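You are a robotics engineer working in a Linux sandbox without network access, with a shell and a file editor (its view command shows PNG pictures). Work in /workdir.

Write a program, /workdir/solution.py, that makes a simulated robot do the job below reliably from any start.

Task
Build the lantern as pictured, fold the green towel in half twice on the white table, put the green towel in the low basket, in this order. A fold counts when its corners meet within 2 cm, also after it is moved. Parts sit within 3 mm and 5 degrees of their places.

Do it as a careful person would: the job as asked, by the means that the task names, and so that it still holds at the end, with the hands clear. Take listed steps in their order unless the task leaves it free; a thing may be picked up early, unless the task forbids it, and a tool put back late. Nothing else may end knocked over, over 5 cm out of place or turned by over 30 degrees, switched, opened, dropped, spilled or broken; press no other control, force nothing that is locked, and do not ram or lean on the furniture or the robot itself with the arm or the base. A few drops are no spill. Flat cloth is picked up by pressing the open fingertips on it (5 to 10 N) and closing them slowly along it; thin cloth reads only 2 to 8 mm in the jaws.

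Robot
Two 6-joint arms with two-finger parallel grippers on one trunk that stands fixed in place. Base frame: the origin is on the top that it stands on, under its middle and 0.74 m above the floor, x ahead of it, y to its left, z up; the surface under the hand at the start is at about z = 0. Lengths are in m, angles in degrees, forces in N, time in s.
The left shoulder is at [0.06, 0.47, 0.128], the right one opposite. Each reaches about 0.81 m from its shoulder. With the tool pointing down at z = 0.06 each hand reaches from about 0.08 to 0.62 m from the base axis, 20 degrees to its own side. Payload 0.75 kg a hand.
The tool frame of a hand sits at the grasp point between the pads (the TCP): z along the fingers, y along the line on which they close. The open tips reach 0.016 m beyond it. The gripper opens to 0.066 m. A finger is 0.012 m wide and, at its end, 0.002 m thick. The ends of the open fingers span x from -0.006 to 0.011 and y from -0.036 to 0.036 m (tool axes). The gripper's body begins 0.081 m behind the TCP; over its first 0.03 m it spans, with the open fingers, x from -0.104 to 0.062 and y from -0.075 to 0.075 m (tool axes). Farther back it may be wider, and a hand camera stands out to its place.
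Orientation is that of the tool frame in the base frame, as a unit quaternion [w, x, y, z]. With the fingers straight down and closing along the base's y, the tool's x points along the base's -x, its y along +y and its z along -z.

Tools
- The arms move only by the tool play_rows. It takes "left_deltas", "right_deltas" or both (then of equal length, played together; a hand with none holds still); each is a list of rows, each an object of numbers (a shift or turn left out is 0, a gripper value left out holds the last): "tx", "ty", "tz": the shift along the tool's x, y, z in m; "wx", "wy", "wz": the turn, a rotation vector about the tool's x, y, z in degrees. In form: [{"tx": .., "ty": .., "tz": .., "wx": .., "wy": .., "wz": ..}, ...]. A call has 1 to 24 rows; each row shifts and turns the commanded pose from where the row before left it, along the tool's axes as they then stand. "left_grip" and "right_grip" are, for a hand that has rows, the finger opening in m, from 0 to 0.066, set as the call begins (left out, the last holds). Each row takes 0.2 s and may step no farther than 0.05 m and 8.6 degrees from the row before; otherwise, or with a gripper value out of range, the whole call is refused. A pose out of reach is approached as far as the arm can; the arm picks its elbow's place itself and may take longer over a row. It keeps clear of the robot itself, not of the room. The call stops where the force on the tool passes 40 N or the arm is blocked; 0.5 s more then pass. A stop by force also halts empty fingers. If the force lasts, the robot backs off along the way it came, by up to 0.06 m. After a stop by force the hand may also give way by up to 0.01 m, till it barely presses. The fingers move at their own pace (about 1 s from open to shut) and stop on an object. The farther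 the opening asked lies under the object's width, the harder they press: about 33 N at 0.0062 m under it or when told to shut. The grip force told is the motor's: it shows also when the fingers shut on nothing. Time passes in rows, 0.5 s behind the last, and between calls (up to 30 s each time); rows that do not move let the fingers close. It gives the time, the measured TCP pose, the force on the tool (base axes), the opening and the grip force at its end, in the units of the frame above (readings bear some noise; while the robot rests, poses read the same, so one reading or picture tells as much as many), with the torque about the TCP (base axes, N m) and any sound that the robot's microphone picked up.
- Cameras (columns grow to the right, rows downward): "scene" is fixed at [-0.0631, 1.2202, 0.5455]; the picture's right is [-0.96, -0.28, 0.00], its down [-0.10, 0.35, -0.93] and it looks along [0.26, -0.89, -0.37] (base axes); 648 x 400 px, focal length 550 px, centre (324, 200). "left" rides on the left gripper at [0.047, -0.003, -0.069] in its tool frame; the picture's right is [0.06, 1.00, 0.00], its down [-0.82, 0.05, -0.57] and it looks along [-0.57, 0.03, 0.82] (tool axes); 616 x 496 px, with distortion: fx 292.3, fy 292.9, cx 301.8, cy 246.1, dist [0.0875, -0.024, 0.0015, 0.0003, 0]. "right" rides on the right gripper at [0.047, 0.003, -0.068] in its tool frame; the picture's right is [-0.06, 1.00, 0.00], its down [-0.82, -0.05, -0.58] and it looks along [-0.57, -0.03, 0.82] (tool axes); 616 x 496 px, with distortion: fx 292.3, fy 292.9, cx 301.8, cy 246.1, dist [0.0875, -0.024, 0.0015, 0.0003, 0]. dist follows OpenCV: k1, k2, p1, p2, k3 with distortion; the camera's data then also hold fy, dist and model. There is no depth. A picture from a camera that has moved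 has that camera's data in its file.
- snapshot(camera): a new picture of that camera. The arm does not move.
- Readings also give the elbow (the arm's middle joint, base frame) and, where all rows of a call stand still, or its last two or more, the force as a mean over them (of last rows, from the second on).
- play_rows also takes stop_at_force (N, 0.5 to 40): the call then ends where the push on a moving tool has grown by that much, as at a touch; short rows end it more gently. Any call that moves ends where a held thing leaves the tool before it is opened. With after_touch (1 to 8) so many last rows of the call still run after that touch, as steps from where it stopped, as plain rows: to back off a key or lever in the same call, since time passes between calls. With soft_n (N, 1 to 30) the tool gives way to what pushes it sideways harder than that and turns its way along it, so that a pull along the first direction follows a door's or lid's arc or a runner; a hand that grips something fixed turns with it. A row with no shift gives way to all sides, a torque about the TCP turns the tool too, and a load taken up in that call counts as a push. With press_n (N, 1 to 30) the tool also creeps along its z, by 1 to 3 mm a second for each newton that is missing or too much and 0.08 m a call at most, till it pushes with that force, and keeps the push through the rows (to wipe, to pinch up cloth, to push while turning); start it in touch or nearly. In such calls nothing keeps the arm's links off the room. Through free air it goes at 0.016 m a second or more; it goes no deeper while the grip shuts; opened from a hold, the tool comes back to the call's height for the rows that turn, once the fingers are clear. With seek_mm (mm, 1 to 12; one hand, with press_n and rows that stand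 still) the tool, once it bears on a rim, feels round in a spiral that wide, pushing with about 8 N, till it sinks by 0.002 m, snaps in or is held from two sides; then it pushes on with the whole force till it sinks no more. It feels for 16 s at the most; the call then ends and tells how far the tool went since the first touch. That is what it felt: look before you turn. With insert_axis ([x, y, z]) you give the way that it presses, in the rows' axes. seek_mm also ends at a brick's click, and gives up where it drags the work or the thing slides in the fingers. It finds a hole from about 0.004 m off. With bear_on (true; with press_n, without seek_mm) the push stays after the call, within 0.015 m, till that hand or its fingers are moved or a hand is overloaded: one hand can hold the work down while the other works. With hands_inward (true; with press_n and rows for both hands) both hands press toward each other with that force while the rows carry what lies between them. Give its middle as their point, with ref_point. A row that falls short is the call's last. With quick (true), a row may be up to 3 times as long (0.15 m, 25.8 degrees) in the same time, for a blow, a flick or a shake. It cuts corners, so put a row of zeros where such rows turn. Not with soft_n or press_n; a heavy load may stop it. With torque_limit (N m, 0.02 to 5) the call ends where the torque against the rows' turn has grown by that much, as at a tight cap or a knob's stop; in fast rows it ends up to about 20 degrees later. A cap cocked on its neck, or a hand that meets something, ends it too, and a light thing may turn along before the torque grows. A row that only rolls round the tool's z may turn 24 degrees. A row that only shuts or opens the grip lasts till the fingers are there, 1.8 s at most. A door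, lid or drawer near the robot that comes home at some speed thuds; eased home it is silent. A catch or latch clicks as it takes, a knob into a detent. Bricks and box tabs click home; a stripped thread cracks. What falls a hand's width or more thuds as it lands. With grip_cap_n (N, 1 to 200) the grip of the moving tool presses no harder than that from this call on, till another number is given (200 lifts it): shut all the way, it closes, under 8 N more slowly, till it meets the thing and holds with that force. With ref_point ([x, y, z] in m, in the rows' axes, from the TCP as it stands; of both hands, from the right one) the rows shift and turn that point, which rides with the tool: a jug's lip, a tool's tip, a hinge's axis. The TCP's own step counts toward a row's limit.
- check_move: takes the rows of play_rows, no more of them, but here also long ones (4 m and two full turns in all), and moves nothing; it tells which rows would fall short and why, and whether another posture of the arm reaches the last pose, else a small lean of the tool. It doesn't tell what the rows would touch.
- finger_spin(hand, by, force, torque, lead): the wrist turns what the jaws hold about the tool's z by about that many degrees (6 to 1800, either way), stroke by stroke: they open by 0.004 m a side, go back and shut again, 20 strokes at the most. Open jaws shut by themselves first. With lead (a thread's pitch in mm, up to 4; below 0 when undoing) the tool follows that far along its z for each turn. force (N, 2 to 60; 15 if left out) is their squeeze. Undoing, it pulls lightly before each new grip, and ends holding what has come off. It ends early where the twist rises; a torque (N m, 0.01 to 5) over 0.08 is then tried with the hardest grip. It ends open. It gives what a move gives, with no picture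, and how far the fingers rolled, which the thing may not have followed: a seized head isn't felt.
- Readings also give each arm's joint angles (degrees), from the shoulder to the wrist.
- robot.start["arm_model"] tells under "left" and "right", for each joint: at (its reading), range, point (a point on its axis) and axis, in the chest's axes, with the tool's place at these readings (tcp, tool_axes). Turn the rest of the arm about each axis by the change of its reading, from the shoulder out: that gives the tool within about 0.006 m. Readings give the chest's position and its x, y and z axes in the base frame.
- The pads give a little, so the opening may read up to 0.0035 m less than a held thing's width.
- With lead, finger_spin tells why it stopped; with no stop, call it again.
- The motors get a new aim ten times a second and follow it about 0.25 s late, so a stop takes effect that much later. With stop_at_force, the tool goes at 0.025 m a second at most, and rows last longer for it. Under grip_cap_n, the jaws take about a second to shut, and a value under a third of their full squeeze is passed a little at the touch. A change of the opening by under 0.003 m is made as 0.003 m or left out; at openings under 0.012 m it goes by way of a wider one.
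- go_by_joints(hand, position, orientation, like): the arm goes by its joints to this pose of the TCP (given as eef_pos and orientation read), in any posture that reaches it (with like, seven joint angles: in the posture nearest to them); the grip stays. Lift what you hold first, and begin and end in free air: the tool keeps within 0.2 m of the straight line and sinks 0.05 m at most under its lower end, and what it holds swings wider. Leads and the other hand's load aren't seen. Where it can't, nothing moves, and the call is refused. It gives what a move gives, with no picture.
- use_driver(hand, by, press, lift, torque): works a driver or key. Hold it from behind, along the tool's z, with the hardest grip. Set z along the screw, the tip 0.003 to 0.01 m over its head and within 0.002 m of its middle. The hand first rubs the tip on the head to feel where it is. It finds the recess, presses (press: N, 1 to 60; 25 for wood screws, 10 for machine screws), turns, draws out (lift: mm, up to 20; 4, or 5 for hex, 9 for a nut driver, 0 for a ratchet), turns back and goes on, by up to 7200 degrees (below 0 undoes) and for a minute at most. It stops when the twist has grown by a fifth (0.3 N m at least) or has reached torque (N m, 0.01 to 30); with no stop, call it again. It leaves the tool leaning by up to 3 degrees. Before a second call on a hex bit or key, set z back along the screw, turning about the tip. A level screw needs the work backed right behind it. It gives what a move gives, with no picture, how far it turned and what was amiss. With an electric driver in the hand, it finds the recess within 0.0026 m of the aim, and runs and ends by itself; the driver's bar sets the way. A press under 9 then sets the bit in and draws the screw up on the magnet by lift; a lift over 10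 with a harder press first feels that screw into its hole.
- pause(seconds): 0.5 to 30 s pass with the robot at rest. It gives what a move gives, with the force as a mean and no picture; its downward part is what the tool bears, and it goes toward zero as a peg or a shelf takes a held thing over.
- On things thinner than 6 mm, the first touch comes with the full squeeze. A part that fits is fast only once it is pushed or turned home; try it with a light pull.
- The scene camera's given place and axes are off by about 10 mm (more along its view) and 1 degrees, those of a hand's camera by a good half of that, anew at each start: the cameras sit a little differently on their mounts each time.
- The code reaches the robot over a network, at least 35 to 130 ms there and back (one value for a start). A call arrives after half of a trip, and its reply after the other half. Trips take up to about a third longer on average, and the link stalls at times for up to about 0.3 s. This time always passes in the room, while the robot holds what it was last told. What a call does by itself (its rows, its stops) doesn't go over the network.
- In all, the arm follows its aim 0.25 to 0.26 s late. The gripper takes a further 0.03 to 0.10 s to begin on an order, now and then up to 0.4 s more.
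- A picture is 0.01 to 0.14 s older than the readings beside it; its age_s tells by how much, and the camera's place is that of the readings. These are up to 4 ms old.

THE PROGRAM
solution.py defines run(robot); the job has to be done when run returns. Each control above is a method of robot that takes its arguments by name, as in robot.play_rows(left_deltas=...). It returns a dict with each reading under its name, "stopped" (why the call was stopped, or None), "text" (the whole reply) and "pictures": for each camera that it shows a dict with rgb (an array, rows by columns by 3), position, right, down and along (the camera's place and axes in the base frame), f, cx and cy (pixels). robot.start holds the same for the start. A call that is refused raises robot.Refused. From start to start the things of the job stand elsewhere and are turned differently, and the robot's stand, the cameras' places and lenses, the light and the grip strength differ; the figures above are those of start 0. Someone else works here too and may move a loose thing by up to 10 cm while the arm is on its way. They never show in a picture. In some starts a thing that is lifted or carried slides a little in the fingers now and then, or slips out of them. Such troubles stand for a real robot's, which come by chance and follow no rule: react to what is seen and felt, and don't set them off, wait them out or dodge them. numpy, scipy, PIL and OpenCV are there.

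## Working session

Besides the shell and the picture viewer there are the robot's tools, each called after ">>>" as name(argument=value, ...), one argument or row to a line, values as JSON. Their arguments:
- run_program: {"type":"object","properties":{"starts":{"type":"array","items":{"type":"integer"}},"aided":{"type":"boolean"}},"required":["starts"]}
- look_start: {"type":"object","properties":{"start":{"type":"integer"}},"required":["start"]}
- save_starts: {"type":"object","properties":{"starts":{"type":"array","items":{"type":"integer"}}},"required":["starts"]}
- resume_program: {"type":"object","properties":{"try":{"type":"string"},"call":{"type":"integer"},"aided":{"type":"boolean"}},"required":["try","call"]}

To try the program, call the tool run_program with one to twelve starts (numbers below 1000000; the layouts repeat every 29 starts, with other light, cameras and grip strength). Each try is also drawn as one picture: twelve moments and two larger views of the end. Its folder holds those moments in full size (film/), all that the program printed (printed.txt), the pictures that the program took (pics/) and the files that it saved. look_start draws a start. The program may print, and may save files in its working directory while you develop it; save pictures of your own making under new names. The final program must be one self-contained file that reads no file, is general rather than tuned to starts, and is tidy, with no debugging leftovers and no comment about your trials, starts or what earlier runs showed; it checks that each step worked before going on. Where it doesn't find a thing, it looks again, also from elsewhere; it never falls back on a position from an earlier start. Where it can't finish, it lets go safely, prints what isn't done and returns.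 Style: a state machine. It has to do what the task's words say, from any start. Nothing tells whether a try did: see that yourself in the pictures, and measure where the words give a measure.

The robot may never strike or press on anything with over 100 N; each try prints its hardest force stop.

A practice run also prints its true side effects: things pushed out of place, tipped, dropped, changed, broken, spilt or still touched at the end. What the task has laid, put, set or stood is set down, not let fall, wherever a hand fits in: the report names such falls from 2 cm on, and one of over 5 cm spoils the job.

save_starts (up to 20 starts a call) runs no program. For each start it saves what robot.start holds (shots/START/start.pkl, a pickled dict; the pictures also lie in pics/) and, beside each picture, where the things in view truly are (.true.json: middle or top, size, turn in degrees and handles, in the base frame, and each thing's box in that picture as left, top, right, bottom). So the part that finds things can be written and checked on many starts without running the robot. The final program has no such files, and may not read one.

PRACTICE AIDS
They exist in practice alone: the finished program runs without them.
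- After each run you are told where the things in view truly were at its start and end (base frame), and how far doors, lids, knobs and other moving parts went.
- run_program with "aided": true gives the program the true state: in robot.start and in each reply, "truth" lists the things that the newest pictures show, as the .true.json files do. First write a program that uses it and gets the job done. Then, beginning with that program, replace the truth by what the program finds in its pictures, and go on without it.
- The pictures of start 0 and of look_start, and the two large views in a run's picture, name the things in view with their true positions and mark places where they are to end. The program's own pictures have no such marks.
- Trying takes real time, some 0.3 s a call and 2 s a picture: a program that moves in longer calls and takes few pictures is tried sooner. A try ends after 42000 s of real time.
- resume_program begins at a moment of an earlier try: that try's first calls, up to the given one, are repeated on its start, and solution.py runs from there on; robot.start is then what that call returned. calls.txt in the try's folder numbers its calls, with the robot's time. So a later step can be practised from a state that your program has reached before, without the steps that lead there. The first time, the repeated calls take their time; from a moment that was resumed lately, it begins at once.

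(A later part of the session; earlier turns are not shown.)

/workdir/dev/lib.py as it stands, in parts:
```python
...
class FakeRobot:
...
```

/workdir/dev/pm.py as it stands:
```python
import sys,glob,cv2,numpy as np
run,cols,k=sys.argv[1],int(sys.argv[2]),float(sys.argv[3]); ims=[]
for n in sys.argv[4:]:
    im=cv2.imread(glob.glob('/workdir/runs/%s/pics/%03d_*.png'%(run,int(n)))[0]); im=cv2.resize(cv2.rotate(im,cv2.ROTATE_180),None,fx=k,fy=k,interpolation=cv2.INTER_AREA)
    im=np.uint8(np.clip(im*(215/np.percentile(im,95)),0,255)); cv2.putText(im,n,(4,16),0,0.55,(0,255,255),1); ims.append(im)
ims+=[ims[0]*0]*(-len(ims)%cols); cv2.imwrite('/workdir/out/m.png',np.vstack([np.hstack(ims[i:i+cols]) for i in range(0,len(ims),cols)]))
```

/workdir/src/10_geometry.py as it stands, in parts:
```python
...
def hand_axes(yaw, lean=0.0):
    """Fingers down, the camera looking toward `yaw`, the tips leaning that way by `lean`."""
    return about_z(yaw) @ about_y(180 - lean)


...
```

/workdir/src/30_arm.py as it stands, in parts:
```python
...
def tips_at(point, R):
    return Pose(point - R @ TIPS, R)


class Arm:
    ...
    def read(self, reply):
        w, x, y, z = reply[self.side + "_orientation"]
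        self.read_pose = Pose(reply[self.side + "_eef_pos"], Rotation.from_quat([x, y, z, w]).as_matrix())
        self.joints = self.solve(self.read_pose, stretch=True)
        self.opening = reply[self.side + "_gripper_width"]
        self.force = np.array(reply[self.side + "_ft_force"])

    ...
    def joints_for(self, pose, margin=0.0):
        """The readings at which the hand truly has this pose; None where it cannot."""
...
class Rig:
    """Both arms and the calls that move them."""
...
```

View /workdir/out/m.png

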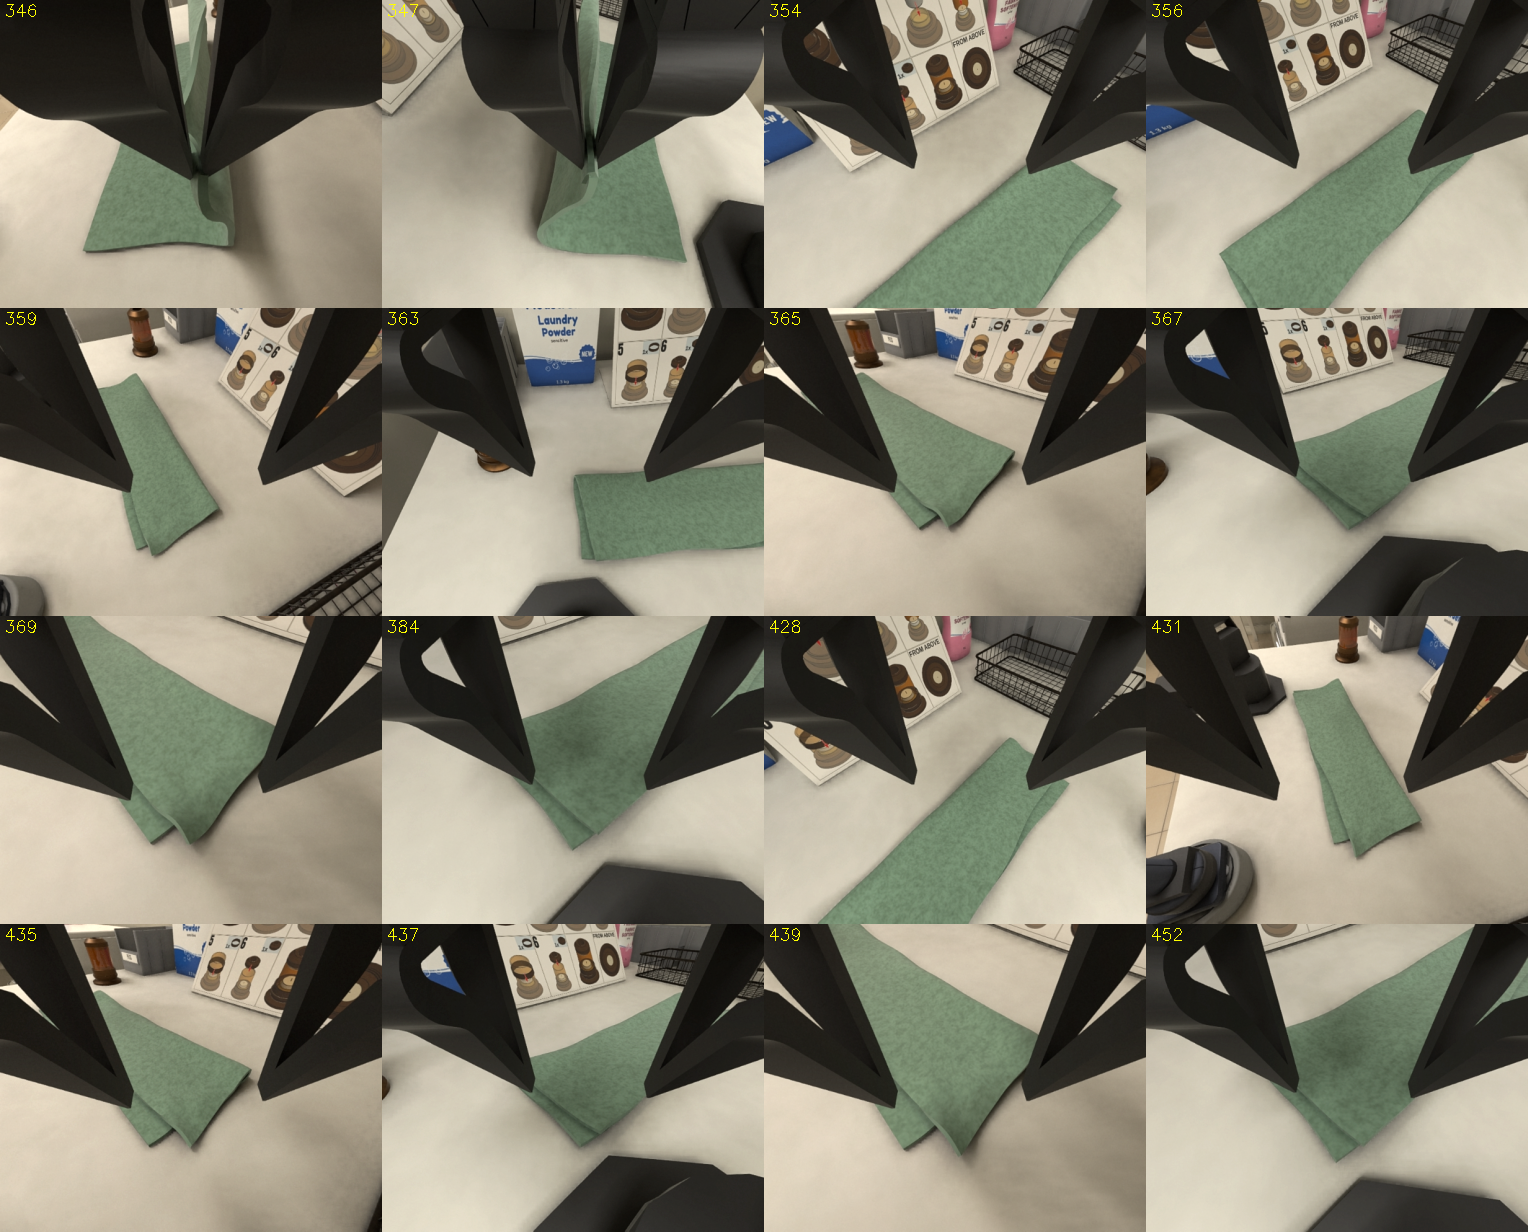

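```bash
cd /workdir && cat src/30_arm.py && cat dev/hooks.py dev/note.py dev/p_393.py
```

```text
# ---------------------------------------------------------------- arms

UPPER_ARM, FOREARM, HAND = np.array([0.05955, 0.0, 0.3]), 0.3, 0.1998
JOINT_LIMITS = np.array([[-172, -100, 22, -100, 12, -170], [172, 67, 174, 100, 122, 170]])
ELBOW_LIMIT = -0.575                                       # there may be a wall on the right
FRICTION = np.array([0.17, 0.17, 0.4, 0.2, 0.22, 0.15])    # how far each joint trails its command, degrees
SHOULDER_FRICTION, SHOULDER_SAG = 1.1, 2.45                # more of it, and sag, for each metre of reach
STILL = dict.fromkeys(("tx", "ty", "tz", "wx", "wy", "wz"), 0.0)
OPEN = 0.066
TIPS = np.array([0.0025, 0.0, 0.016])                      # between the fingertips, tool frame


def tips_at(point, R):
    return Pose(point - R @ TIPS, R)


class Arm:
    """One arm: its kinematics, its calibration and its moves. Poses are true poses unless named otherwise."""

    def __init__(self, rig, side):
        self.rig, self.side = rig, side
        start = rig.robot.start
        self.shoulder = np.add(start["arm_model"][side]["point"][1], start["chest position"])
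        self.errors = np.zeros(12)         # joint offsets; shift and turn of the hand on the wrist (mm, degrees)
        self.tint = np.ones(3)             # the white table as this hand's camera shows it
        self.read(start)
        picture = start["pictures"][side]
        axes = Rotation.from_matrix(np.c_[picture["right"], picture["down"], picture["along"]]).as_matrix()
        self.mount = self.read_pose.inverse() * Pose(picture["position"], axes)
        self.restart()

    def read(self, reply):
        w, x, y, z = reply[self.side + "_orientation"]
        self.read_pose = Pose(reply[self.side + "_eef_pos"], Rotation.from_quat([x, y, z, w]).as_matrix())
        self.joints = self.solve(self.read_pose, stretch=True)
        self.opening = reply[self.side + "_gripper_width"]
        self.force = np.array(reply[self.side + "_ft_force"])

    def chain(self, joints):
        upper = about_z(joints[0]) @ about_y(joints[1])
        fore = upper @ about_y(joints[2])
        R = fore @ about_z(joints[3]) @ about_y(joints[4]) @ about_z(joints[5])
        return Pose(self.shoulder + upper @ UPPER_ARM + fore[:, 2] * FOREARM + R[:, 2] * HAND, R)

    def solve(self, pose, stretch=False):
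        """Joint angles, elbow up, for a pose as the arm reads it; None beyond its reach."""
        wrist = pose.p - pose.R[:, 2] * HAND - self.shoulder
        upper, skew = length(UPPER_ARM), np.arctan2(UPPER_ARM[0], UPPER_ARM[2])
        cosine = (wrist @ wrist - upper ** 2 - FOREARM ** 2) / (2 * upper * FOREARM)
        if abs(cosine) > 1 and not stretch:
            return None
        bend = np.arccos(np.clip(cosine, -1, 1))
        lift = (np.arctan2(length(wrist[:2]), wrist[2]) - skew
                - np.arctan2(FOREARM * np.sin(bend), upper + FOREARM * np.cos(bend)))
        waist, lift, elbow = heading(wrist), np.degrees(lift), np.degrees(bend + skew)
        M = (about_z(waist) @ about_y(lift + elbow)).T @ pose.R
        return np.array([waist, lift, elbow, heading(M[:, 2]), np.degrees(np.arccos(np.clip(M[2, 2], -1, 1))),
                         heading([-M[2, 0], M[2, 1]])])

    def true_pose(self, joints, errors=None):
        errors = self.errors if errors is None else errors
        return self.chain(joints + errors[:6]) * Pose.of(errors[6:])

    def joints_for(self, pose, margin=0.0):
        """The readings at which the hand truly has this pose; None where it cannot."""
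        joints = self.solve(pose * Pose.of(self.errors[6:]).inverse())
        if joints is None:
            return None
        joints = joints - self.errors[:6]
        elbow = self.shoulder + about_z(joints[0]) @ about_y(joints[1]) @ UPPER_ARM
        free = (JOINT_LIMITS[0] + margin < joints).all() and (joints < JOINT_LIMITS[1] - margin).all() and elbow[1] > ELBOW_LIMIT
        return joints if free else None

    def reaches(self, *poses):
        return all(self.joints_for(pose) is not None for pose in poses)

    @property
    def pose(self):
        return self.true_pose(self.joints)

    @property
    def tips(self):
        return self.pose.outward(TIPS)

    @property
    def target(self):
        return self.true_pose(self.aim)

    def bearing(self, point):
        return heading(np.asarray(point)[:2] - self.shoulder[:2])

    def needs(self, pose):
        joints = self.joints_for(pose)
        if joints is None:
            raise Trouble(f"the {self.side} hand cannot reach {pose.p.round(3)}")
        return joints

    def swing(self, pose, start=None):
        """Joint angles, row by row, of an arc about the shoulder to this pose."""
        start, goal = self.aim if start is None else start, self.needs(pose)
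        first, last = (self.chain(np.r_[0, q[1:]]).p - self.shoulder for q in (start, goal))
        travel = length(last - first) + np.radians(abs(goal[0] - start[0])) * max(first[0], last[0])
        turn = np.abs(goal - start)
        spin = abs(goal[0] - start[0] - goal[5] + start[5]) + turn[3] + abs((goal - start)[[1, 2, 4]].sum())
        count = int(max(travel / 0.04, spin / 7.5, turn.max() / 12)) + 1
        path = []
        for share in np.linspace(0, 1, count + 1)[1:-1]:
            joints = start + (goal - start) * share
            place = self.shoulder + about_z(joints[0]) @ (first + (last - first) * share)
            path.append(self.solve(Pose(place, self.chain(joints).R), stretch=True))
        return path + [goal]

    def line(self, *poses, step=0.02, start=None):
        """Joint angles, row by row, of straight lines through these poses."""
        start, path = start or self.target, []
        for pose in poses:
            count = int(max(length(pose.p - start.p) / step, length(turn_of(start.R.T @ pose.R)) / 7.5)) + 1
            path += [self.needs(start.toward(pose, (i + 1) / count)) for i in range(count)]
            start = pose
        return path

    def rows_to(self, joints):
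        """Rows to these joint angles; the command leads each joint by its friction."""
        reach = length((self.chain(joints).p - self.shoulder)[:2])
        friction = FRICTION + np.eye(6)[1] * SHOULDER_FRICTION * reach
        self.lead = np.clip(self.lead + 8 * (joints - self.aim), -friction, friction)
        self.aim = joints
        start, goal = self.command, self.chain(joints + self.lead - np.eye(6)[1] * SHOULDER_SAG * (reach - 0.24))
        whole = start.inverse() * goal
        count = int(max(length(whole.p) / 0.049, length(turn_of(whole.R)) / 8.5)) + 1
        rows = []
        for i in range(count):
            pose = start.toward(goal, (i + 1) / count)
            step = self.command.inverse() * pose
            shift, turn = step.p.round(4), turn_of(step.R).round(2)       # as finely as the robot takes them
            rows.append(dict(zip(STILL, map(float, np.r_[shift, turn]))))
            self.command = self.command * Pose(shift, turned(turn))
        return rows

    def restart(self):
        """After a stop the robot's command starts afresh from where the hand is."""
        self.command, self.aim, self.lead, self.trust = self.read_pose, self.joints, np.zeros(6), 1.0

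    def follow_press(self):
        """A call with a set push moves the command along the fingers, to somewhat beyond the touch."""
        along = self.read_pose.R[:, 2]
        self.command = self.command.shifted(along * ((self.read_pose.p - self.chain(self.aim).p) @ along + 0.01))
        self.aim, self.trust = self.joints, 1.0

    def learn(self):
        """A hand that has come to rest off its aim in free air tells where the command really is."""
        aim = self.chain(self.aim)
        self.command = aim.toward(self.read_pose, self.trust) * aim.inverse() * self.command
        self.trust = max(0.5, self.trust * 0.7)

    def play(self, path, grip=None, **options):
        return self.rig.play({self: path}, {self: grip}, **options)

    def go(self, pose, grip=None):
        return self.play(self.swing(pose), grip)

    def move(self, *poses, step=0.02, **options):
        return self.play(self.line(*poses, step=step), **options)

    def hold_still(self, rows, grip=None, **options):
        return self.play([None] * rows, grip, free=False, **options)

    def above(self, pose, height):
        """The pose with the fingertips raised to this height, drawn in or out where the reach ends."""
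        lifted = pose.shifted(UP * max(0.0, height - pose.outward(TIPS)[2]))
        for inward in sorted(np.arange(-0.06, 0.2, 0.01), key=abs) if lifted.p[2] > pose.p[2] else []:
            drawn_in = lifted.shifted(-direction(self.bearing(pose.p)) * inward)
            if self.reaches(drawn_in) and self.needs(drawn_in)[2] > 32:
                return drawn_in
        return pose

    def rise(self, height):
        """Rows that bring the fingertips up to this height."""
        start = self.target
        top = self.above(start, height)
        return self.line(top, step=0.03) if top.p[2] > start.p[2] + 0.005 else []

    def travel(self, pose, height, grip=None):
        """Goes to a pose with the fingertips at least this high on the way."""
        above = self.above(pose, height)
        path = self.rise(height)
        path += self.swing(above, start=path[-1] if path else None)
        if above.p[2] > pose.p[2]:
            path += self.line(pose, step=0.025, start=above)
        return self.play(path, grip)

    def ease_down(self, pose, drop):
        """Rows that come straight down onto a pose; each joint ends from the same side every time."""
        top, start = pose.shifted(UP * drop), self.target
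        path = self.line(start.shifted(UP * max(0.0, top.p[2] - start.p[2])), top, step=0.008)
        side = np.where(self.needs(pose) - path[-1] < -0.02, -1, 1)
        return path + [path[-1] - side * [0.3, 0, 0, 0.5, 0, 0], path[-1], path[-1]] + self.line(pose, step=0.002, start=top)

    def look(self):
        return View(self.rig.robot.snapshot(camera=self.side)["pictures"][self.side], self)

    def get_to_know_camera(self, views):
        self.mount = find_mount(views, self.mount)
        self.tint = np.median([view.white / view.white[1] for view in views], axis=0)

    def viewpoint(self, place, spot, twist=0.0):
        """The hand at `place` with `spot` in the part of the picture that the fingers leave free."""
        sight = spot - place - UP * 0.06
        lean = np.degrees(np.arctan2(length(sight[:2]) + 0.04, -sight[2])) - 24
        return Pose(place, turned(unit(sight) * twist) @ hand_axes(heading(sight), lean))


class Rig:
    """Both arms and the calls that move them."""

    def __init__(self, robot):
        self.robot = robot
        self.left, self.right = Arm(self, "left"), Arm(self, "right")

    def play(self, paths, grips, free=True, **options):
        """Plays paths of joint angles together; None is a row that stands still."""
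        todo = {arm: list(path) for arm, path in paths.items()}
        while any(todo.values()):
            rows = {arm: [] for arm in todo}
            while any(todo.values()) and max(map(len, rows.values())) < 21:
                for arm, path in todo.items():
                    joints = path.pop(0) if path else None
                    rows[arm] += [STILL] if joints is None else arm.rows_to(joints)
                for some in rows.values():
                    some += [STILL] * (max(map(len, rows.values())) - len(some))
            call = {arm.side + "_deltas": some for arm, some in rows.items()}
            call.update({arm.side + "_grip": float(np.clip(grip, 0, OPEN)) for arm, grip in grips.items() if grip is not None})
            reply = self.robot.play_rows(**call, **options)
            self.left.read(reply)
            self.right.read(reply)
            cut_short = reply["stopped"] or any("out of reach" in key for key in reply)
            for arm in todo:
                if cut_short:
                    arm.restart()
                elif "press_n" in options:
                    arm.follow_press()
                elif free and not any(todo.values()):
                    arm.learn()
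            if reply["stopped"] and "stop_at_force" not in options:
                reason = reply["stopped"].split(";")[0]
                raise (Slip if "left the tool" in reason else Jam if "force" in reason else Trouble)(reason)
            if cut_short:
                break
        return reply

import io
class Counted:
    def __init__(s,r,n): s.r=r; s.n=n; s.start=r.start; s.Refused=r.Refused
    def __getattr__(s,k):
        f=getattr(s.r,k)
        def g(**kw):
            s.n+=1; out=f(**kw)
            if out.get('stopped'): note('STOPPED',s.n,out['stopped'])
            return out
        return g
class Pick(pickle.Pickler):
    def persistent_id(s,o):
        if isinstance(o,Counted): return ('robot',)
        if isinstance(o,Shape): return ('shape',o.name)
        if isinstance(o,View): return ('none',)
        if isinstance(o,type) and globals().get(o.__name__) is o: return ('class',o.__name__)
class Unpick(pickle.Unpickler):
    def persistent_load(s,p):
        return {'robot':lambda:s.robot,'shape':lambda:globals()[p[1].upper()],'none':lambda:None,'class':lambda:globals()[p[1]]}[p[0]]()
LAST=[]; BAIL=2; MEND=False; RESUME=None; UNTIL=None; PATCH=lambda job:None
def tr(job,tag):
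    if not job.rig.robot.start.get('truth'): return
    r=job.rig.robot.r.snapshot(camera='scene'); job.rig.robot.n+=1
    t=[x for x in r.get('truth') or [] if x['name']=='green towel']
    if not t: return
    t=t[0]; c=np.array(t['own_corners']); LAST[:]=[c]; f=lambda c:' '.join('%d,%d,%d'%tuple(np.round(p*1e3)) for p in c)
    note('TRUTH',f(c),'| rel',' '.join('%d,%d'%tuple(np.round((p-c[2])[:2]*1e3)) for p in c[[0,1,3]]),'| out',f(np.array(t['corners'])),'top %d open %.2f'%(t['top_z']*1e3,t['lies_open']))
def tints(job,run):
    import glob
    fs=sorted(glob.glob('/workdir/runs/%s*/v0*.pkl'%run))[:30]; ds=[pickle.load(open(f,'rb')) for f in fs]
    for a in (job.rig.left,job.rig.right):
        vs=[View(d['pic'],a) for d in [d for d in ds if d['side']==a.side][:10]]; a.tint=np.median([v.white/v.white[1] for v in vs],axis=0)
def run(robot):
    if RESUME:
        import glob
        u=Unpick(open(glob.glob('/workdir/runs/%s*/ck%03d.pkl'%RESUME)[0],'rb')); u.robot=robot=Counted(robot,RESUME[1]); job=u.load()
    else:
        robot=Counted(robot,0); job=Job(robot)
    job.attempts=getattr(job,'attempts',0); job.good_folds=getattr(job,'good_folds',job.towel.folds if job.towel else 0); job.in_basket=False; PATCH(job); t0=time.time()
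    while job.state and job.state!=UNTIL:
        Pick(open('ck%03d.pkl'%robot.n,'wb')).dump(job); note('==',job.state,'call',robot.n,'real',int(time.time()-t0))
        st=job.state; job.step()
        if job.towel and (job.setbacks>=BAIL or job.state=='open_fold' and not MEND) or job.setbacks>=BAIL+3: break
        if st in ('open_flap','slide_towel','fold_once','fold_twice','pick_up_towel','lay_in_basket','let_go','open_fold','even_end','even_side','even_in_basket') : tr(job,st)
    Pick(open('ck%03d.pkl'%robot.n,'wb')).dump(job); note('== end',job.state,'call',robot.n,'real',int(time.time()-t0))
def resume_from(table):
    global RESUME
    RESUME=table[START]
R76={130:('076_start130',351),131:('076_start131',298),132:('076_start132',313),133:('076_start133',326),134:('076_start134',380),136:('076_start136',431),137:('076_start137',323)}
Lantern.tilt=np.eye(3); Lantern.part_lost=False; Lantern.stood_at=None

Lantern.blocked=[]

import time, pickle, os
np.set_printoptions(precision=1,suppress=True,linewidth=200)
START=int(os.getcwd().split('start')[-1]) if 'start' in os.getcwd() else -1
LOG=[]
def note(*a):
    print(*['[%.2f %.2f]'%(x.match,x.extent) if isinstance(x,Sighting) else '%.1f'%x if isinstance(x,float) else x for x in a],file=open('notes.txt','a'))
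_look=Arm.look
def look(self):
    r=self.rig.robot.snapshot(camera=self.side); p=r['pictures'][self.side]
    LOG.append(dict(side=self.side,pic=p,joints=self.joints,opening=self.opening,errors=self.errors.copy(),mount=(self.mount.p,self.mount.R),truth=r.get('truth')))
    pickle.dump(LOG[-1],open('v%03d.pkl'%(len(LOG)-1),'wb')); note('#',len(LOG)-1)
    return View(p,self)
Arm.look=look
resume_from({393:('216_start393',117)})
def PATCH(job):
    job.lantern.stood_at=job.lantern.places[GLASS]; job.setbacks=0
    for a in (job.rig.left,job.rig.right): a.read(job.rig.robot.start); a.restart()
UNTIL='find_basket'
```

```bash
cd /workdir && python3 dev/pm.py 228_start423 4 0.62 432 434 437 454 463 467 468 470 471 473 486 490 496 498 500 501
```

```text
(no output)
```

View /workdir/out/m.png

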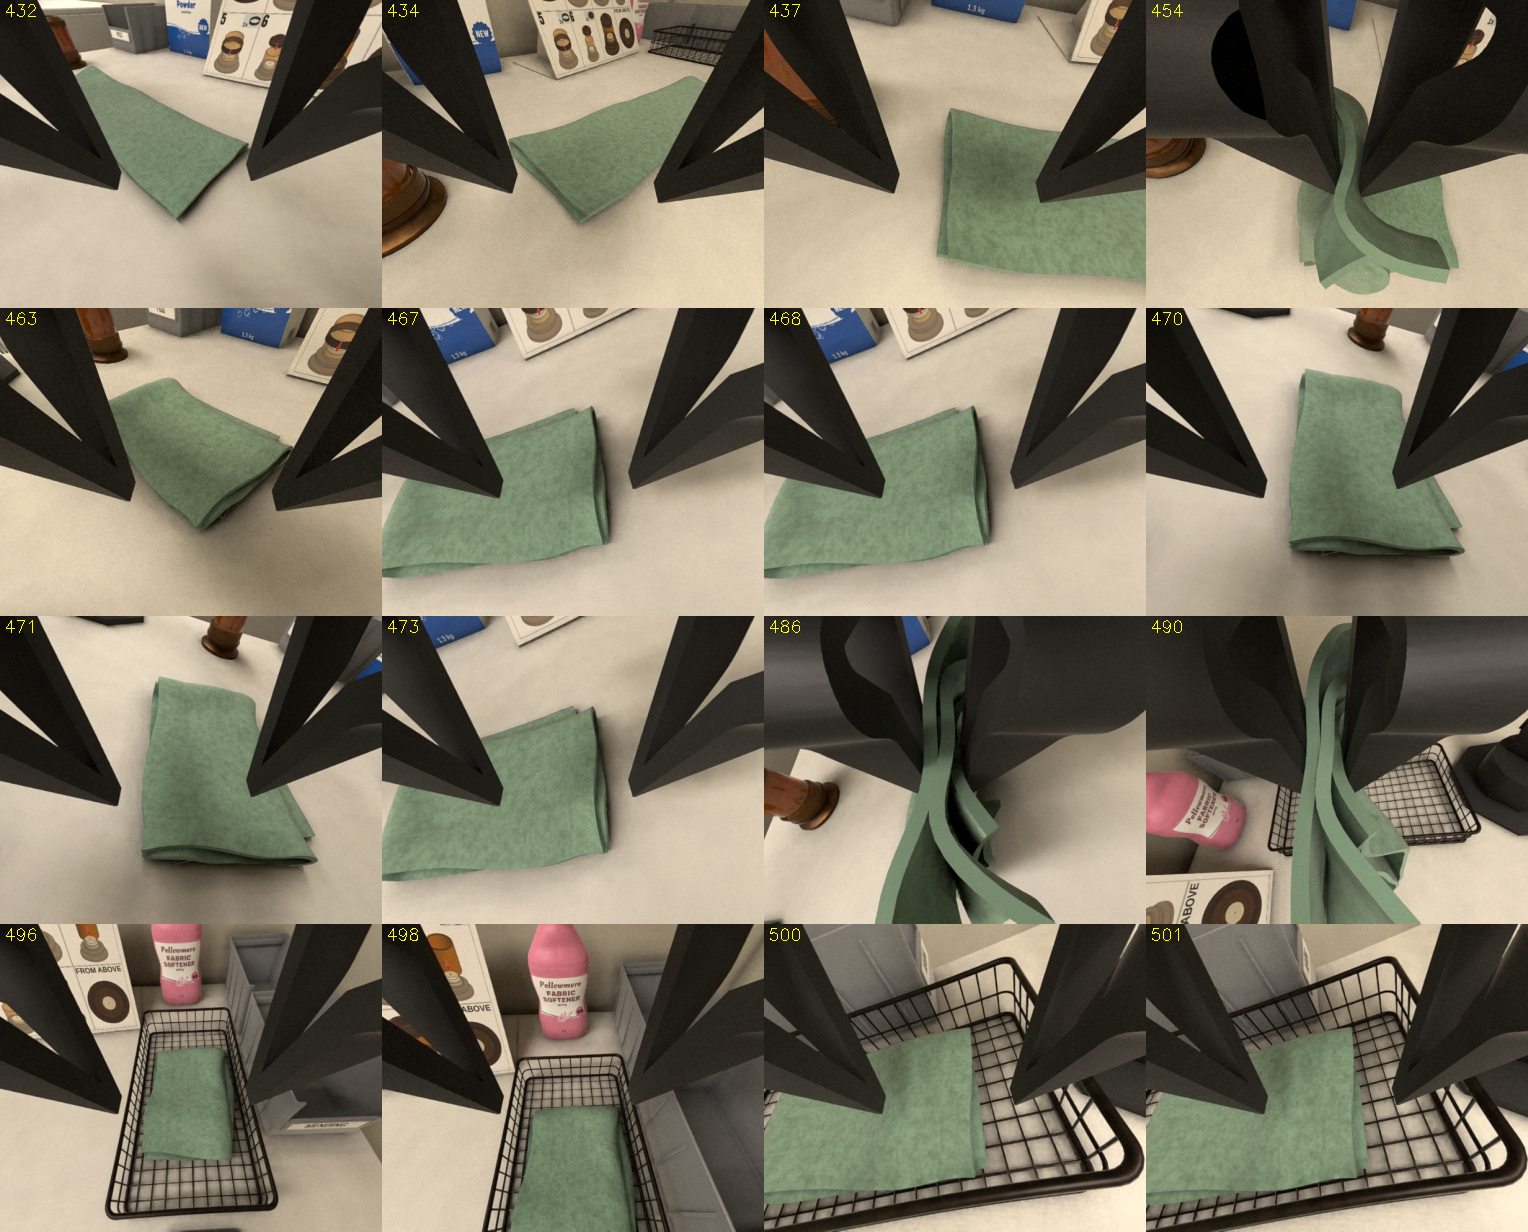

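```bash
cd /workdir && python3 - <<'E'
import cv2,glob,numpy as np,re
ims=[]
for r in sorted(glob.glob('runs/228_*')+glob.glob('runs/220_*')):
    fs=sorted(glob.glob(r+'/pics/*_left.png'))
    # the last left picture with shut fingers
    best=None
    for f in fs[-14:]:
        im=cv2.imread(f); im=cv2.rotate(im,cv2.ROTATE_180)
        g=im.mean(2)
        if g[60:160,200:260].mean()<55 and g[60:160,380:440].mean()<55 and g[170:230,250:280].mean()<55: best=im,f
    if best:
        im=best[0][230:496,170:520]; im=np.uint8(np.clip(im*(215/np.percentile(im,95)),0,255)); im=cv2.resize(im,None,fx=0.85,fy=0.85); cv2.putText(im,r[-3:],(4,16),0,0.55,(0,255,255),1); ims.append(im)
cols=5
ims+=[ims[0]*0]*(-len(ims)%cols); cv2.imwrite('/workdir/out/m.png',np.vstack([np.hstack(ims[i:i+cols]) for i in range(0,len(ims),cols)]))
for f in sorted(glob.glob('/workdir/runs/[12][2-9]*/notes.txt')+glob.glob('/workdir/runs/2[01]*/notes.txt')):
    t=open(f).read()
    if '== fold_twice' not in t or int(f.split('/')[-2][:3])<150: continue
    s=t.split('== fold_twice')[1]; a=s.split('==')[0]
    g=[l for l in a.split('\n') if l.startswith('goal')]; tr=[l.split('|')[1] for l in a.split('\n') if l.startswith('TRUTH')]
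    m=[l for l in s.split('\n') if l.startswith('misfit')]
    print(f.split('/')[-2],g[0][10:] if g else '',[l.split()[-1] for l in a.split('\n') if l.startswith('carried')][:1],tr[-1:] ,m[0][12:] if m else '')
E
```

```text
155_start283 [-1. -4.] ['4.8'] [' rel -6,13 -4,1 3,10 '] [ 6. 17.] [8.8 8.2]
155_start286 [-1. -4.] ['5.4'] [' rel -2,19 -4,8 2,14 '] [ 4. 22.] [7. 9.]
155_start290 [-1.  1.] ['4.6'] [' rel -2,4 -5,-9 16,8 '] [19. 18.] [19. 12.]
155_start291 [ 2. -4.] ['4.9'] [' rel -9,10 -3,-3 -4,12 '] [-4. 19.] [-2.1 16.1]
155_start292 [1. 5.] ['6.1'] [' rel -2,12 -2,1 -2,15 '] [-2. 23.] [-1.1 12.1]
155_start293 [ 2. -7.] ['7.3'] [' rel 0,10 -10,-1 -3,20 '] [ 7. 25.] [ 1.9 20.1]
155_start294 [ 2. -5.] ['6.4'] [' rel -1,9 -5,-3 1,14 '] [ 5. 18.] [ 3.9 19.1]
155_start295 [ 1. -5.] ['4.6'] [' rel -5,9 -6,-3 -18,25 '] [-16.  29.] [-13.   35.8]
155_start296 [-3. -2.] ['4.8'] [' rel -8,13 -7,1 3,7 '] [ 9. 12.] [9.8 4.2]
155_start297 [-3. -4.] ['6.5'] [' rel 0,19 -6,11 4,21 '] [ 3. 27.] [ 6.1 10.9]
155_start298 [-0. -3.] ['7.4'] [' rel -5,27 -6,17 2,16 '] [ 4. 17.] [9. 3.]
155_start299 [ 3. -1.] ['7.1'] [' rel -5,3 -2,-9 8,7 '] [-1. 14.] [-1.  8.]
175_start290 [9. 8.] ['7.0'] [' rel -2,11 -1,0 -4,13 '] [-4. 13.] [-6.2 21.9]
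175_start295 [ 3. 12.] ['6.9'] [' rel 2,-1 4,-13 -1,4 '] [-3. 21.] [-4.  24.1]
175_start299 [ 5. -5.] ['6.4'] [' rel -3,-2 -2,-13 -6,15 '] [-3. 29.] [-6.4 31.1]
175_start311 [ 4. -5.] ['7.4'] [' rel 5,1 3,-13 1,9 '] [-7. 26.] [-4.7 32.1]
175_start323 [ 6. -3.] ['6.8'] [' rel 2,10 -4,3 5,14 '] [10. 13.] [10.4 14.8]
175_start326 [-4. -1.] ['6.5'] [' rel 3,7 1,-5 10,6 '] [13. 11.] [11.1 16.1]
175_start327 [ 7. 15.] ['5.4'] [' rel -2,4 3,-10 0,5 '] [ 1. 19.] [-1.4 23. ]
175_start329 [ 1. -1.] ['12.2'] [' rel -3,6 -5,-4 0,7 '] [ 4. 12.] [ 5.9 16.1]
175_start331 [0. 2.] ['5.8'] [' rel 0,10 -2,-3 6,9 '] [11. 13.] [10.3 18. ]
175_start332 [ 7. 12.] ['6.5'] [' rel 1,11 -1,-2 3,5 '] [3. 8.] [-0.6 18.1]
175_start340 [ 2. -9.] ['7.8'] [' rel 1,14 -1,4 1,12 '] [ 1. 11.] [ 1.5 18. ]
175_start352 [ -2. -10.] ['4.9'] [' rel -17,7 -18,-4 -6,24 '] [-4. -2.] [-4.6  1. ]
176_start334 [ 1. -2.] ['11.4'] [' rel 3,16 0,6 6,16 '] [ 7. 16.] [ 7.2 15.9]
176_start335 [ 1. -2.] ['6.7'] [' rel 1,7 2,-5 -4,14 '] [-6. 18.] [-6.3 25. ]
176_start337 [  2. -13.] ['7.1'] [' rel 2,9 0,-1 -5,11 '] [-3. 12.] [-2.7 20. ]
176_start338 [ 1. -4.] ['9.0'] [' rel -9,18 -6,9 -5,13 '] [-1. 11.] [-1.1 10.1]
176_start339 [ 1. 11.] ['4.6'] [' rel -13,15 -6,1 8,8 '] [23.  9.] [20.1 15.8]
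176_start341 [ 4. -5.] ['7.0'] [' rel -1,-2 0,-13 1,2 '] [-4. 22.] [-5.3 28.1]
176_start342 [4. 8.] ['6.4'] [' rel 1,8 1,-3 -1,5 '] [-7. -1.] [-6.3  7.1]
176_start343 [ 2. -1.] ['4.4'] [' rel -13,15 -8,2 12,17 '] [22. 18.] [22.5 23.6]
176_start344 [7. 7.] ['7.0'] [' rel -3,11 -3,0 -4,12 '] [-4. 12.] [-4.1 18.9]
176_start345 [-2.  7.] ['4.8'] [' rel -10,4 -2,-12 10,5 '] [22. 20.] [14. 18.]
176_start346 [-1. -2.] ['5.9'] [' rel -2,11 1,0 4,3 '] [-2. -5.] [-3.1  2. ]
177_start336 [ 4. -3.] ['6.8'] [' rel -13,-24 -10,23 -15,1 '] [ 0. 28.] [-4.1 22.9]
197_start362 [3. 1.] ['6.1'] [' rel -1,5 0,-6 -2,6 '] [-4.  3.] [-3.7 10. ]
197_start366 [0. 9.] ['6.3'] [' rel -3,7 1,-4 0,2 '] [-3.  2.] [-4.5  7.1]
197_start371 [ 6. 11.] ['6.3'] [' rel 6,2 9,-9 -4,9 '] [-8. 18.] [-9.9 24.1]
203_start334 [ 2. -5.] ['4.8'] [' rel 18,8 15,-2 -5,12 '] 
204_start343  [] [' rel -3,-441 0,-454 8,14 '] 
205_start343 [9. 9.] ['6.3'] [' rel -7,13 -3,0 -7,16 '] 
206_start339 [ 7. 21.] ['6.8'] [' rel -6,6 1,-8 0,8 '] 
207_start345 [-2.  8.] ['4.8'] [' rel 12,1 20,-16 8,7 '] 
208_start352 [ 1. -9.] ['4.9'] [' rel -6,15 -6,4 0,23 '] 
209_start372 [  3. -10.] ['6.1'] [' rel -3,13 -2,2 -3,11 '] [-1.  8.] [-2.1  7.9]
209_start373 [ 2. -7.] ['4.6'] [' rel -4,12 -2,1 2,23 '] [ 7. 22.] [ 2.3 26.8]
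209_start374 [  4. -12.] ['4.7'] [' rel 0,19 -2,10 -4,21 '] [-3. 21.] [-0.9 20.9]
209_start381 [ 2. 14.] ['6.1'] [' rel -7,15 -7,7 -4,6 '] [ 1. -5.] [-0.3 -4. ]
209_start384 [ 0. -9.] ['10.8'] [' rel 3,13 -2,6 -2,14 '] [-4. 11.] [-3. 12.]
209_start387 [ 1. -3.] ['6.8'] [' rel -7,11 -5,0 -9,16 '] [-5. 15.] [-7.1 22. ]
209_start388 [-7.  2.] ['4.9'] [' rel 14,4 15,-6 1,5 '] [-2.  8.] [-11.7  18.5]
209_start389 [4. 0.] ['7.0'] [' rel -2,19 -5,9 1,17 '] [ 7. 17.] [ 4.4 11.9]
209_start390 [-5. -8.] ['6.2'] [' rel -7,12 -2,3 -1,7 '] [-1.  6.] [-5.2 17. ]
209_start391 [-2. 11.] ['6.4'] [' rel 2,2 9,-12 -1,2 '] [-5. 12.] [-5.4 17.2]
216_start403 [-8.  6.] ['5.3'] [] [0. 5.] [-2.3  7.3]
227_start404 [-4.  0.] ['10.4'] [' rel 3,16 -1,9 -3,15 '] [-4. 16.] [ 0.8 18. ]
227_start405 [-5.  1.] ['6.8'] [' rel -4,15 2,3 -1,12 '] [1. 9.] [-3.6 13.1]
227_start406 [-3. -7.] ['7.2'] [' rel 0,9 -2,1 -1,2 '] [-5. -5.] [-3.7  5. ]
227_start407 [ -3. -14.] ['4.7'] [' rel -3,14 -2,5 3,22 '] [ 8. 21.] [ 9.4 27.7]
227_start410 [-2. -3.] ['10.4'] [' rel 3,17 -3,10 -2,17 '] [-1. 15.] [ 1.4 15. ]
227_start411 [-2. -7.] ['9.7'] [' rel 2,17 3,9 -6,13 '] [-7. 11.] [-4.3  6.8]
227_start413 [-4. -5.] ['12.6'] [' rel -3,13 -2,4 -4,6 '] [-3. -4.] [-4.2  0.1]
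```

View /workdir/out/m.png

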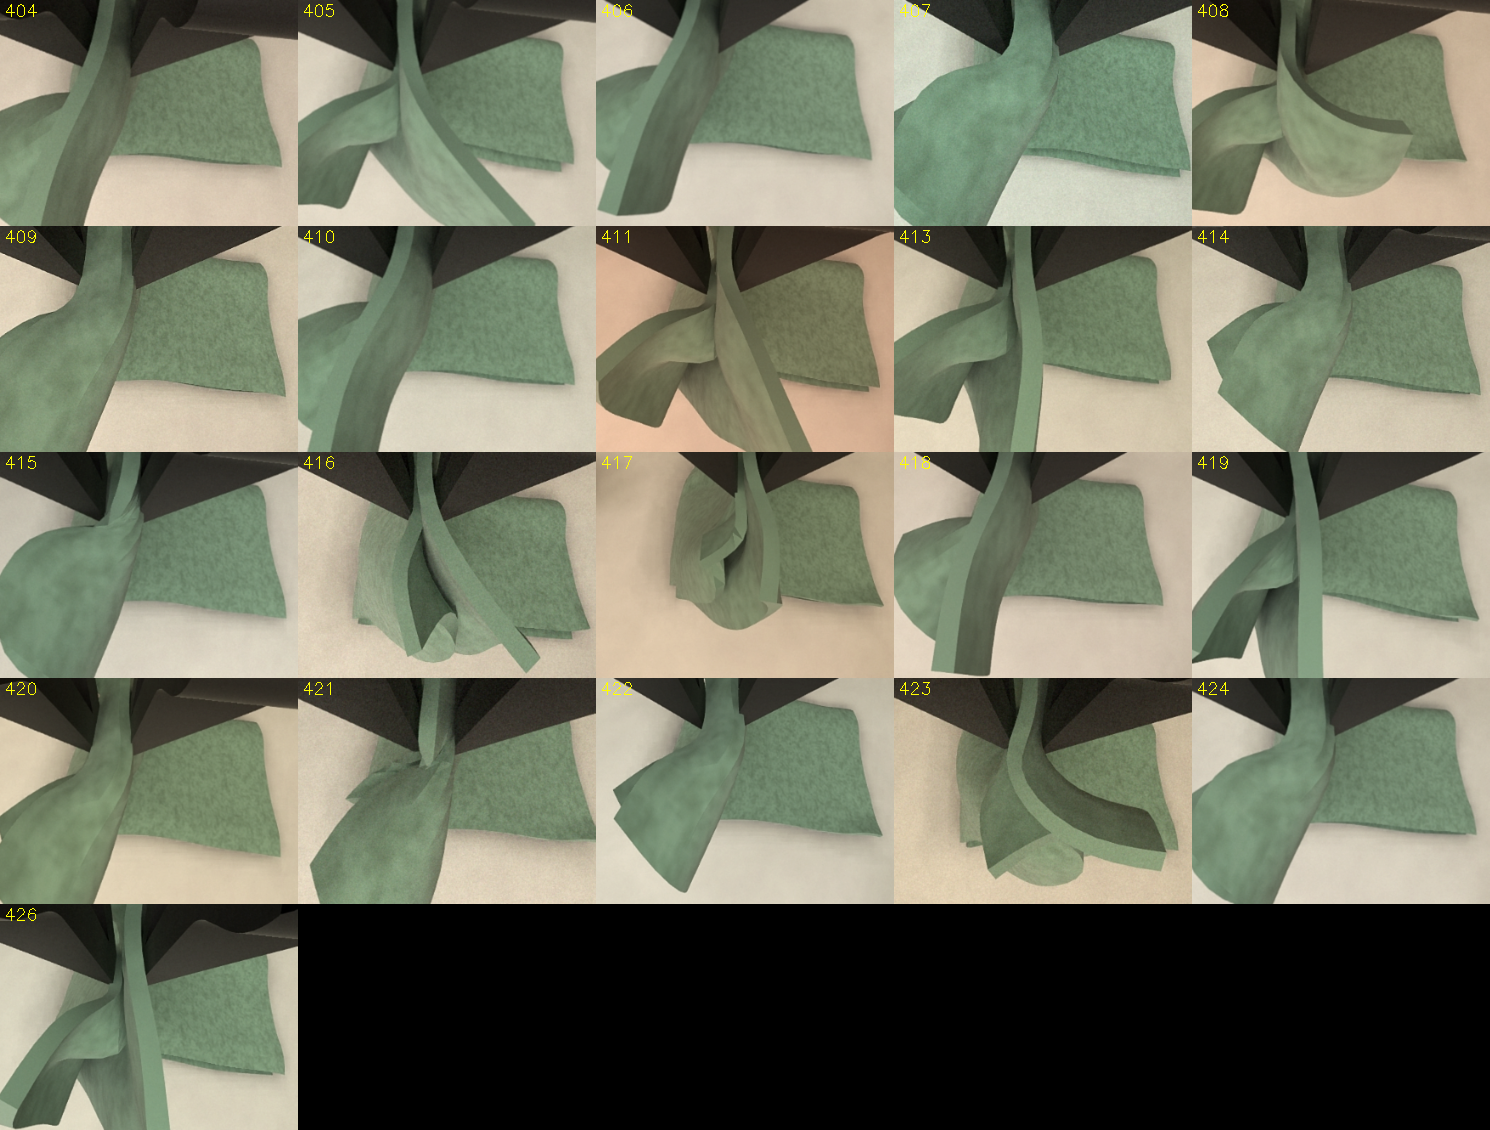

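```bash
cd /workdir && python3 - <<'E'
import glob,re,sys
sys.path.insert(0,'dev')
import lib; lib.note=lambda *a:None
from lib import *
for f in sorted(glob.glob('/workdir/runs/*/notes.txt')):
    t=open(f).read()
    if '== fold_once' not in t or int(f.split('/')[-2][:3])<170: continue
    s=t.split('== fold_once')[1]; a=s.split('==')[0]
    sp=[l for l in t.split('== fold_once')[0].split('\n') if l.startswith('spread')]
    if not sp: continue
    tr=[l.split('|')[0][6:] for l in a.split('\n') if l.startswith('TRUTH')]
    if not tr: continue
    c=np.array([[int(x) for x in p.split(',')] for p in tr[-1].split()])
    print(f.split('/')[-2],c[3,:2],'R',(c[1]-c[0])[:2],'L',(c[2]-c[3])[:2],[l[8:] for l in a.split('\n') if l.startswith('carried')][-1:])
rig=Rig(FakeRobot(425)); arm=rig.left
for p in ([0.19,0.42,0],[0.2,0.44,0]):
  for lean in (-30,-21,-15,-9,0):
    print(p,lean,arm.joints_for(tips_at(np.array(p),hand_axes(-45,lean))))
E
```

```text
175_start290 [195 289] R [  1 -11] L [ -3 -11] ['[ 0.7 -1.3  2.7] [2.1 0.1 0. ] 3.5 5.2']
175_start295 [190 346] R [  2 -11] L [ -4 -13] ['[ 2.6 -1.4  1.2] [2.8 1.3 0.1] 3.2 5.6']
175_start299 [182 295] R [  0 -10] L [ -4 -13] ['[ 3.3 -0.7  0.1] [ 1.7  1.6 -0. ] 3.4 3.8']
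175_start311 [182 281] R [ -2 -14] L [-11 -15] ['[0.  1.1 1.1] [ 2.6 -0.7  0.8] 3.3 4.1']
175_start323 [197 285] R [-6 -7] L [-9 -8] ['[2.3 2.2 1.9] [ 2.  -1.2  1.2] 2.9 3.8']
175_start326 [195 289] R [ -1 -12] L [-13 -16] ['[0.9 0.2 0.6] [ 1.1 -1.4  0.9] 2.7 3.9']
175_start327 [192 288] R [  4 -14] L [ -6 -14] ['[ 2.2 -1.7  0.3] [1.9 2.  1.3] 3.2 3.8']
175_start329 [196 441] R [8 4] L [ 24 -36] ['[ 7.9 -0.2  6.4] [13.6  0.7 14.9] 2.9 4.0']
175_start331 [185 278] R [  1 -14] L [ -9 -13] ['[ 2.6 -1.7  1.1] [ 2.1  2.  -0.4] 3.8 3.8']
175_start332 [192 290] R [  0 -14] L [ -9 -12] ['[ 2.  -1.5 -0.5] [ 1.6 -0.1 -0.2] 3.8 3.8']
175_start340 [192 286] R [ -2 -10] L [ -5 -11] ['[ 1.6 -0.8  3.5] [1.4 1.3 0.1] 3.4 4.2']
175_start352 [198 291] R [ -1 -11] L [ -3 -13] ['[ 1.9 -1.4  0.1] [ 2.   1.4 -0.3] 3.4 3.8']
176_start334 [185 290] R [ -3 -10] L [ -8 -11] ['[ 1.5 -0.9  0.2] [2.1 1.2 0.4] 2.7 5.8']
176_start335 [192 290] R [  1 -12] L [ -8 -12] ['[ 1.5 -0.6  1.2] [1.  0.9 0.3] 3.2 4.0']
176_start336 [194 286] R [  7 -18] L [ -9 -18] ['[ 0.8 -0.9  1.4] [ 2.5 -0.7  1.2] 2.7 3.8']
176_start337 [192 340] R [ -1 -10] L [ -3 -12] ['[1.9 0.1 0.7] [ 2.1 -0.2  0.7] 3.1 4.0']
176_start338 [194 451] R [ 3 -9] L [ 4 -8] ['[10.   0.7  9.4] [15.1  1.9 16. ] 2.3 3.5']
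176_start339 [186 288] R [  6 -14] L [ -9 -12] ['[ 2.3 -1.7 -0.9] [1.3 0.3 0.8] 3.5 3.7']
176_start341 [190 290] R [  1 -12] L [ -7 -13] ['[ 2.5 -0.3  0.2] [ 1.5  1.2 -0.3] 3.2 3.8']
176_start342 [195 298] R [ -1 -12] L [ -3 -14] ['[ 1.9 -1.3  1.5] [ 0.7  1.1 -1.6] 2.8 4.0']
176_start343 [194 296] R [  3 -13] L [ -8 -14] ['[ 2.1 -0.3  0.6] [0.9 1.  1.6] 3.3 3.7']
176_start344 [195 291] R [  0 -11] L [ -5 -12] ['[ 0.9 -0.5  1.3] [ 0.5 -0.1  1.2] 3.1 3.9']
176_start345 [197 435] R [  8 -18] L [ -8 -16] ['[6.  2.1 9.7] [14.1  1.1 13.9] 2.4 3.7']
176_start346 [191 282] R [  2 -10] L [ -6 -12] ['[ 1.8 -2.   0.2] [-0.8  1.4 -1.2] 3.3 4.0']
197_start362 [199 288] R [  1 -11] L [ -4 -11] ['[ 2.4 -1.2  1.2] [ 0.5 -1.1  0.4] 2.7 3.8']
197_start366 [195 340] R [  4 -11] L [  1 -12] ['[ 1.3 -0.4  1.5] [2.5 3.  1.2] 3.3 4.0']
197_start371 [195 291] R [  3 -11] L [ -4 -13] ['[ 3.1 -2.2 -0.1] [ 1.1 -1.   0.2] 3.0 4.0']
209_start372 [195 285] R [  1 -10] L [ -2 -10] ['[ 3.1 -1.7 -0.2] [1.1 1.2 1.2] 3.4 3.8']
209_start373 [189 288] R [  2 -11] L [ -1 -12] ['[ 1.6 -1.4  1.3] [0.9 0.3 0.6] 2.7 3.8']
209_start374 [196 440] R [-1 -9] L [ 2 -8] ['[5.6 1.7 8.1] [13.8  1.3 14. ] 4.0 4.0']
209_start381 [198 293] R [ 0 -8] L [ 1 -9] ['[ 2.  -1.1  0.1] [2.8 1.3 0.9] 3.4 3.7']
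209_start384 [197 285] R [-4 -6] L [ 0 -8] ['[ 3.  -1.5  0.3] [ 1.5  1.6 -0.5] 3.6 3.6']
209_start387 [193 445] R [  2 -11] L [ -7 -11] ['[11.4  0.8 14.2] [14.7  0.2 14.7] 2.7 3.8']
209_start388 [190 265] R [  2 -11] L [ -2 -13] ['[ 2.  -0.1 -0.1] [ 1.4 -0.5 -1.3] 3.2 3.8']
209_start389 [184 276] R [ -1 -10] L [ -4 -10] ['[ 2.6 -2.5 -0.4] [2.1 1.3 0.1] 5.6 4.1']
209_start390 [188 292] R [ 6 -9] L [ -1 -13] ['[ 2.4 -0.1  2.1] [ 2.5 -0.5 -0.2] 2.8 4.1']
209_start391 [198 293] R [  7 -14] L [ -3 -14] ['[ 2.2 -1.3 -0.2] [2.4 1.8 0.5] 2.9 4.9']
227_start404 [201 288] R [-3 -8] L [ 0 -7] ['[ 2.3 -1.9  0.3] [ 1.7  1.9 -0.1] 2.7 3.8']
227_start405 [194 292] R [  7 -11] L [ -1 -10] ['[ 3.6 -0.6  1.1] [ 0.8 -0.1  1.4] 2.5 5.0']
227_start406 [197 292] R [-2 -8] L [-1 -9] ['[ 1.1 -0.8  1.1] [2.3 0.8 0. ] 4.0 4.0']
227_start407 [191 307] R [ 0 -8] L [ -2 -10] ['[ 2.6 -1.4  1.3] [-0.2  1.1  1.9] 3.4 3.9']
227_start410 [194 287] R [-4 -6] L [-1 -8] ['[ 0.2 -1.2 -0.4] [2.4 1.  0.2] 2.5 3.9']
227_start411 [193 350] R [ 23 -13] L [  0 -14] ['[3.1 0.  1.3] [ 1.  -0.3  0.4] 2.4 5.7']
227_start413 [197 294] R [ 1 -9] L [  0 -10] ['[ 2.5 -0.6  0.8] [2.2 1.  0.7] 2.8 4.2']
[0.19, 0.42, 0] -30 [-31.58   1.13 142.33   7.29  66.03   8.7 ]
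[0.19, 0.42, 0] -21 [-29.7   -6.6  147.31   6.28  59.76  11.15]
[0.19, 0.42, 0] -15 [-28.03 -11.85 150.71   5.25  55.63  13.45]
[0.19, 0.42, 0] -9 [-25.9  -17.14 154.13   3.75  51.58  16.55]
[0.19, 0.42, 0] 0 [-21.43 -25.15 159.3   -0.    45.85  23.57]
[0.2, 0.44, 0] -30 [-26.33   0.99 142.52  10.13  65.51  12.08]
[0.2, 0.44, 0] -21 [-23.73  -6.61 147.33   8.7   59.26  15.5 ]
[0.2, 0.44, 0] -15 [-21.44 -11.71 150.57   7.24  55.15  18.69]
[0.2, 0.44, 0] -9 [-18.55 -16.79 153.83   5.13  51.14  22.94]
[0.2, 0.44, 0] 0 [-12.62 -24.21 158.68  -0.    45.54  32.38]
```

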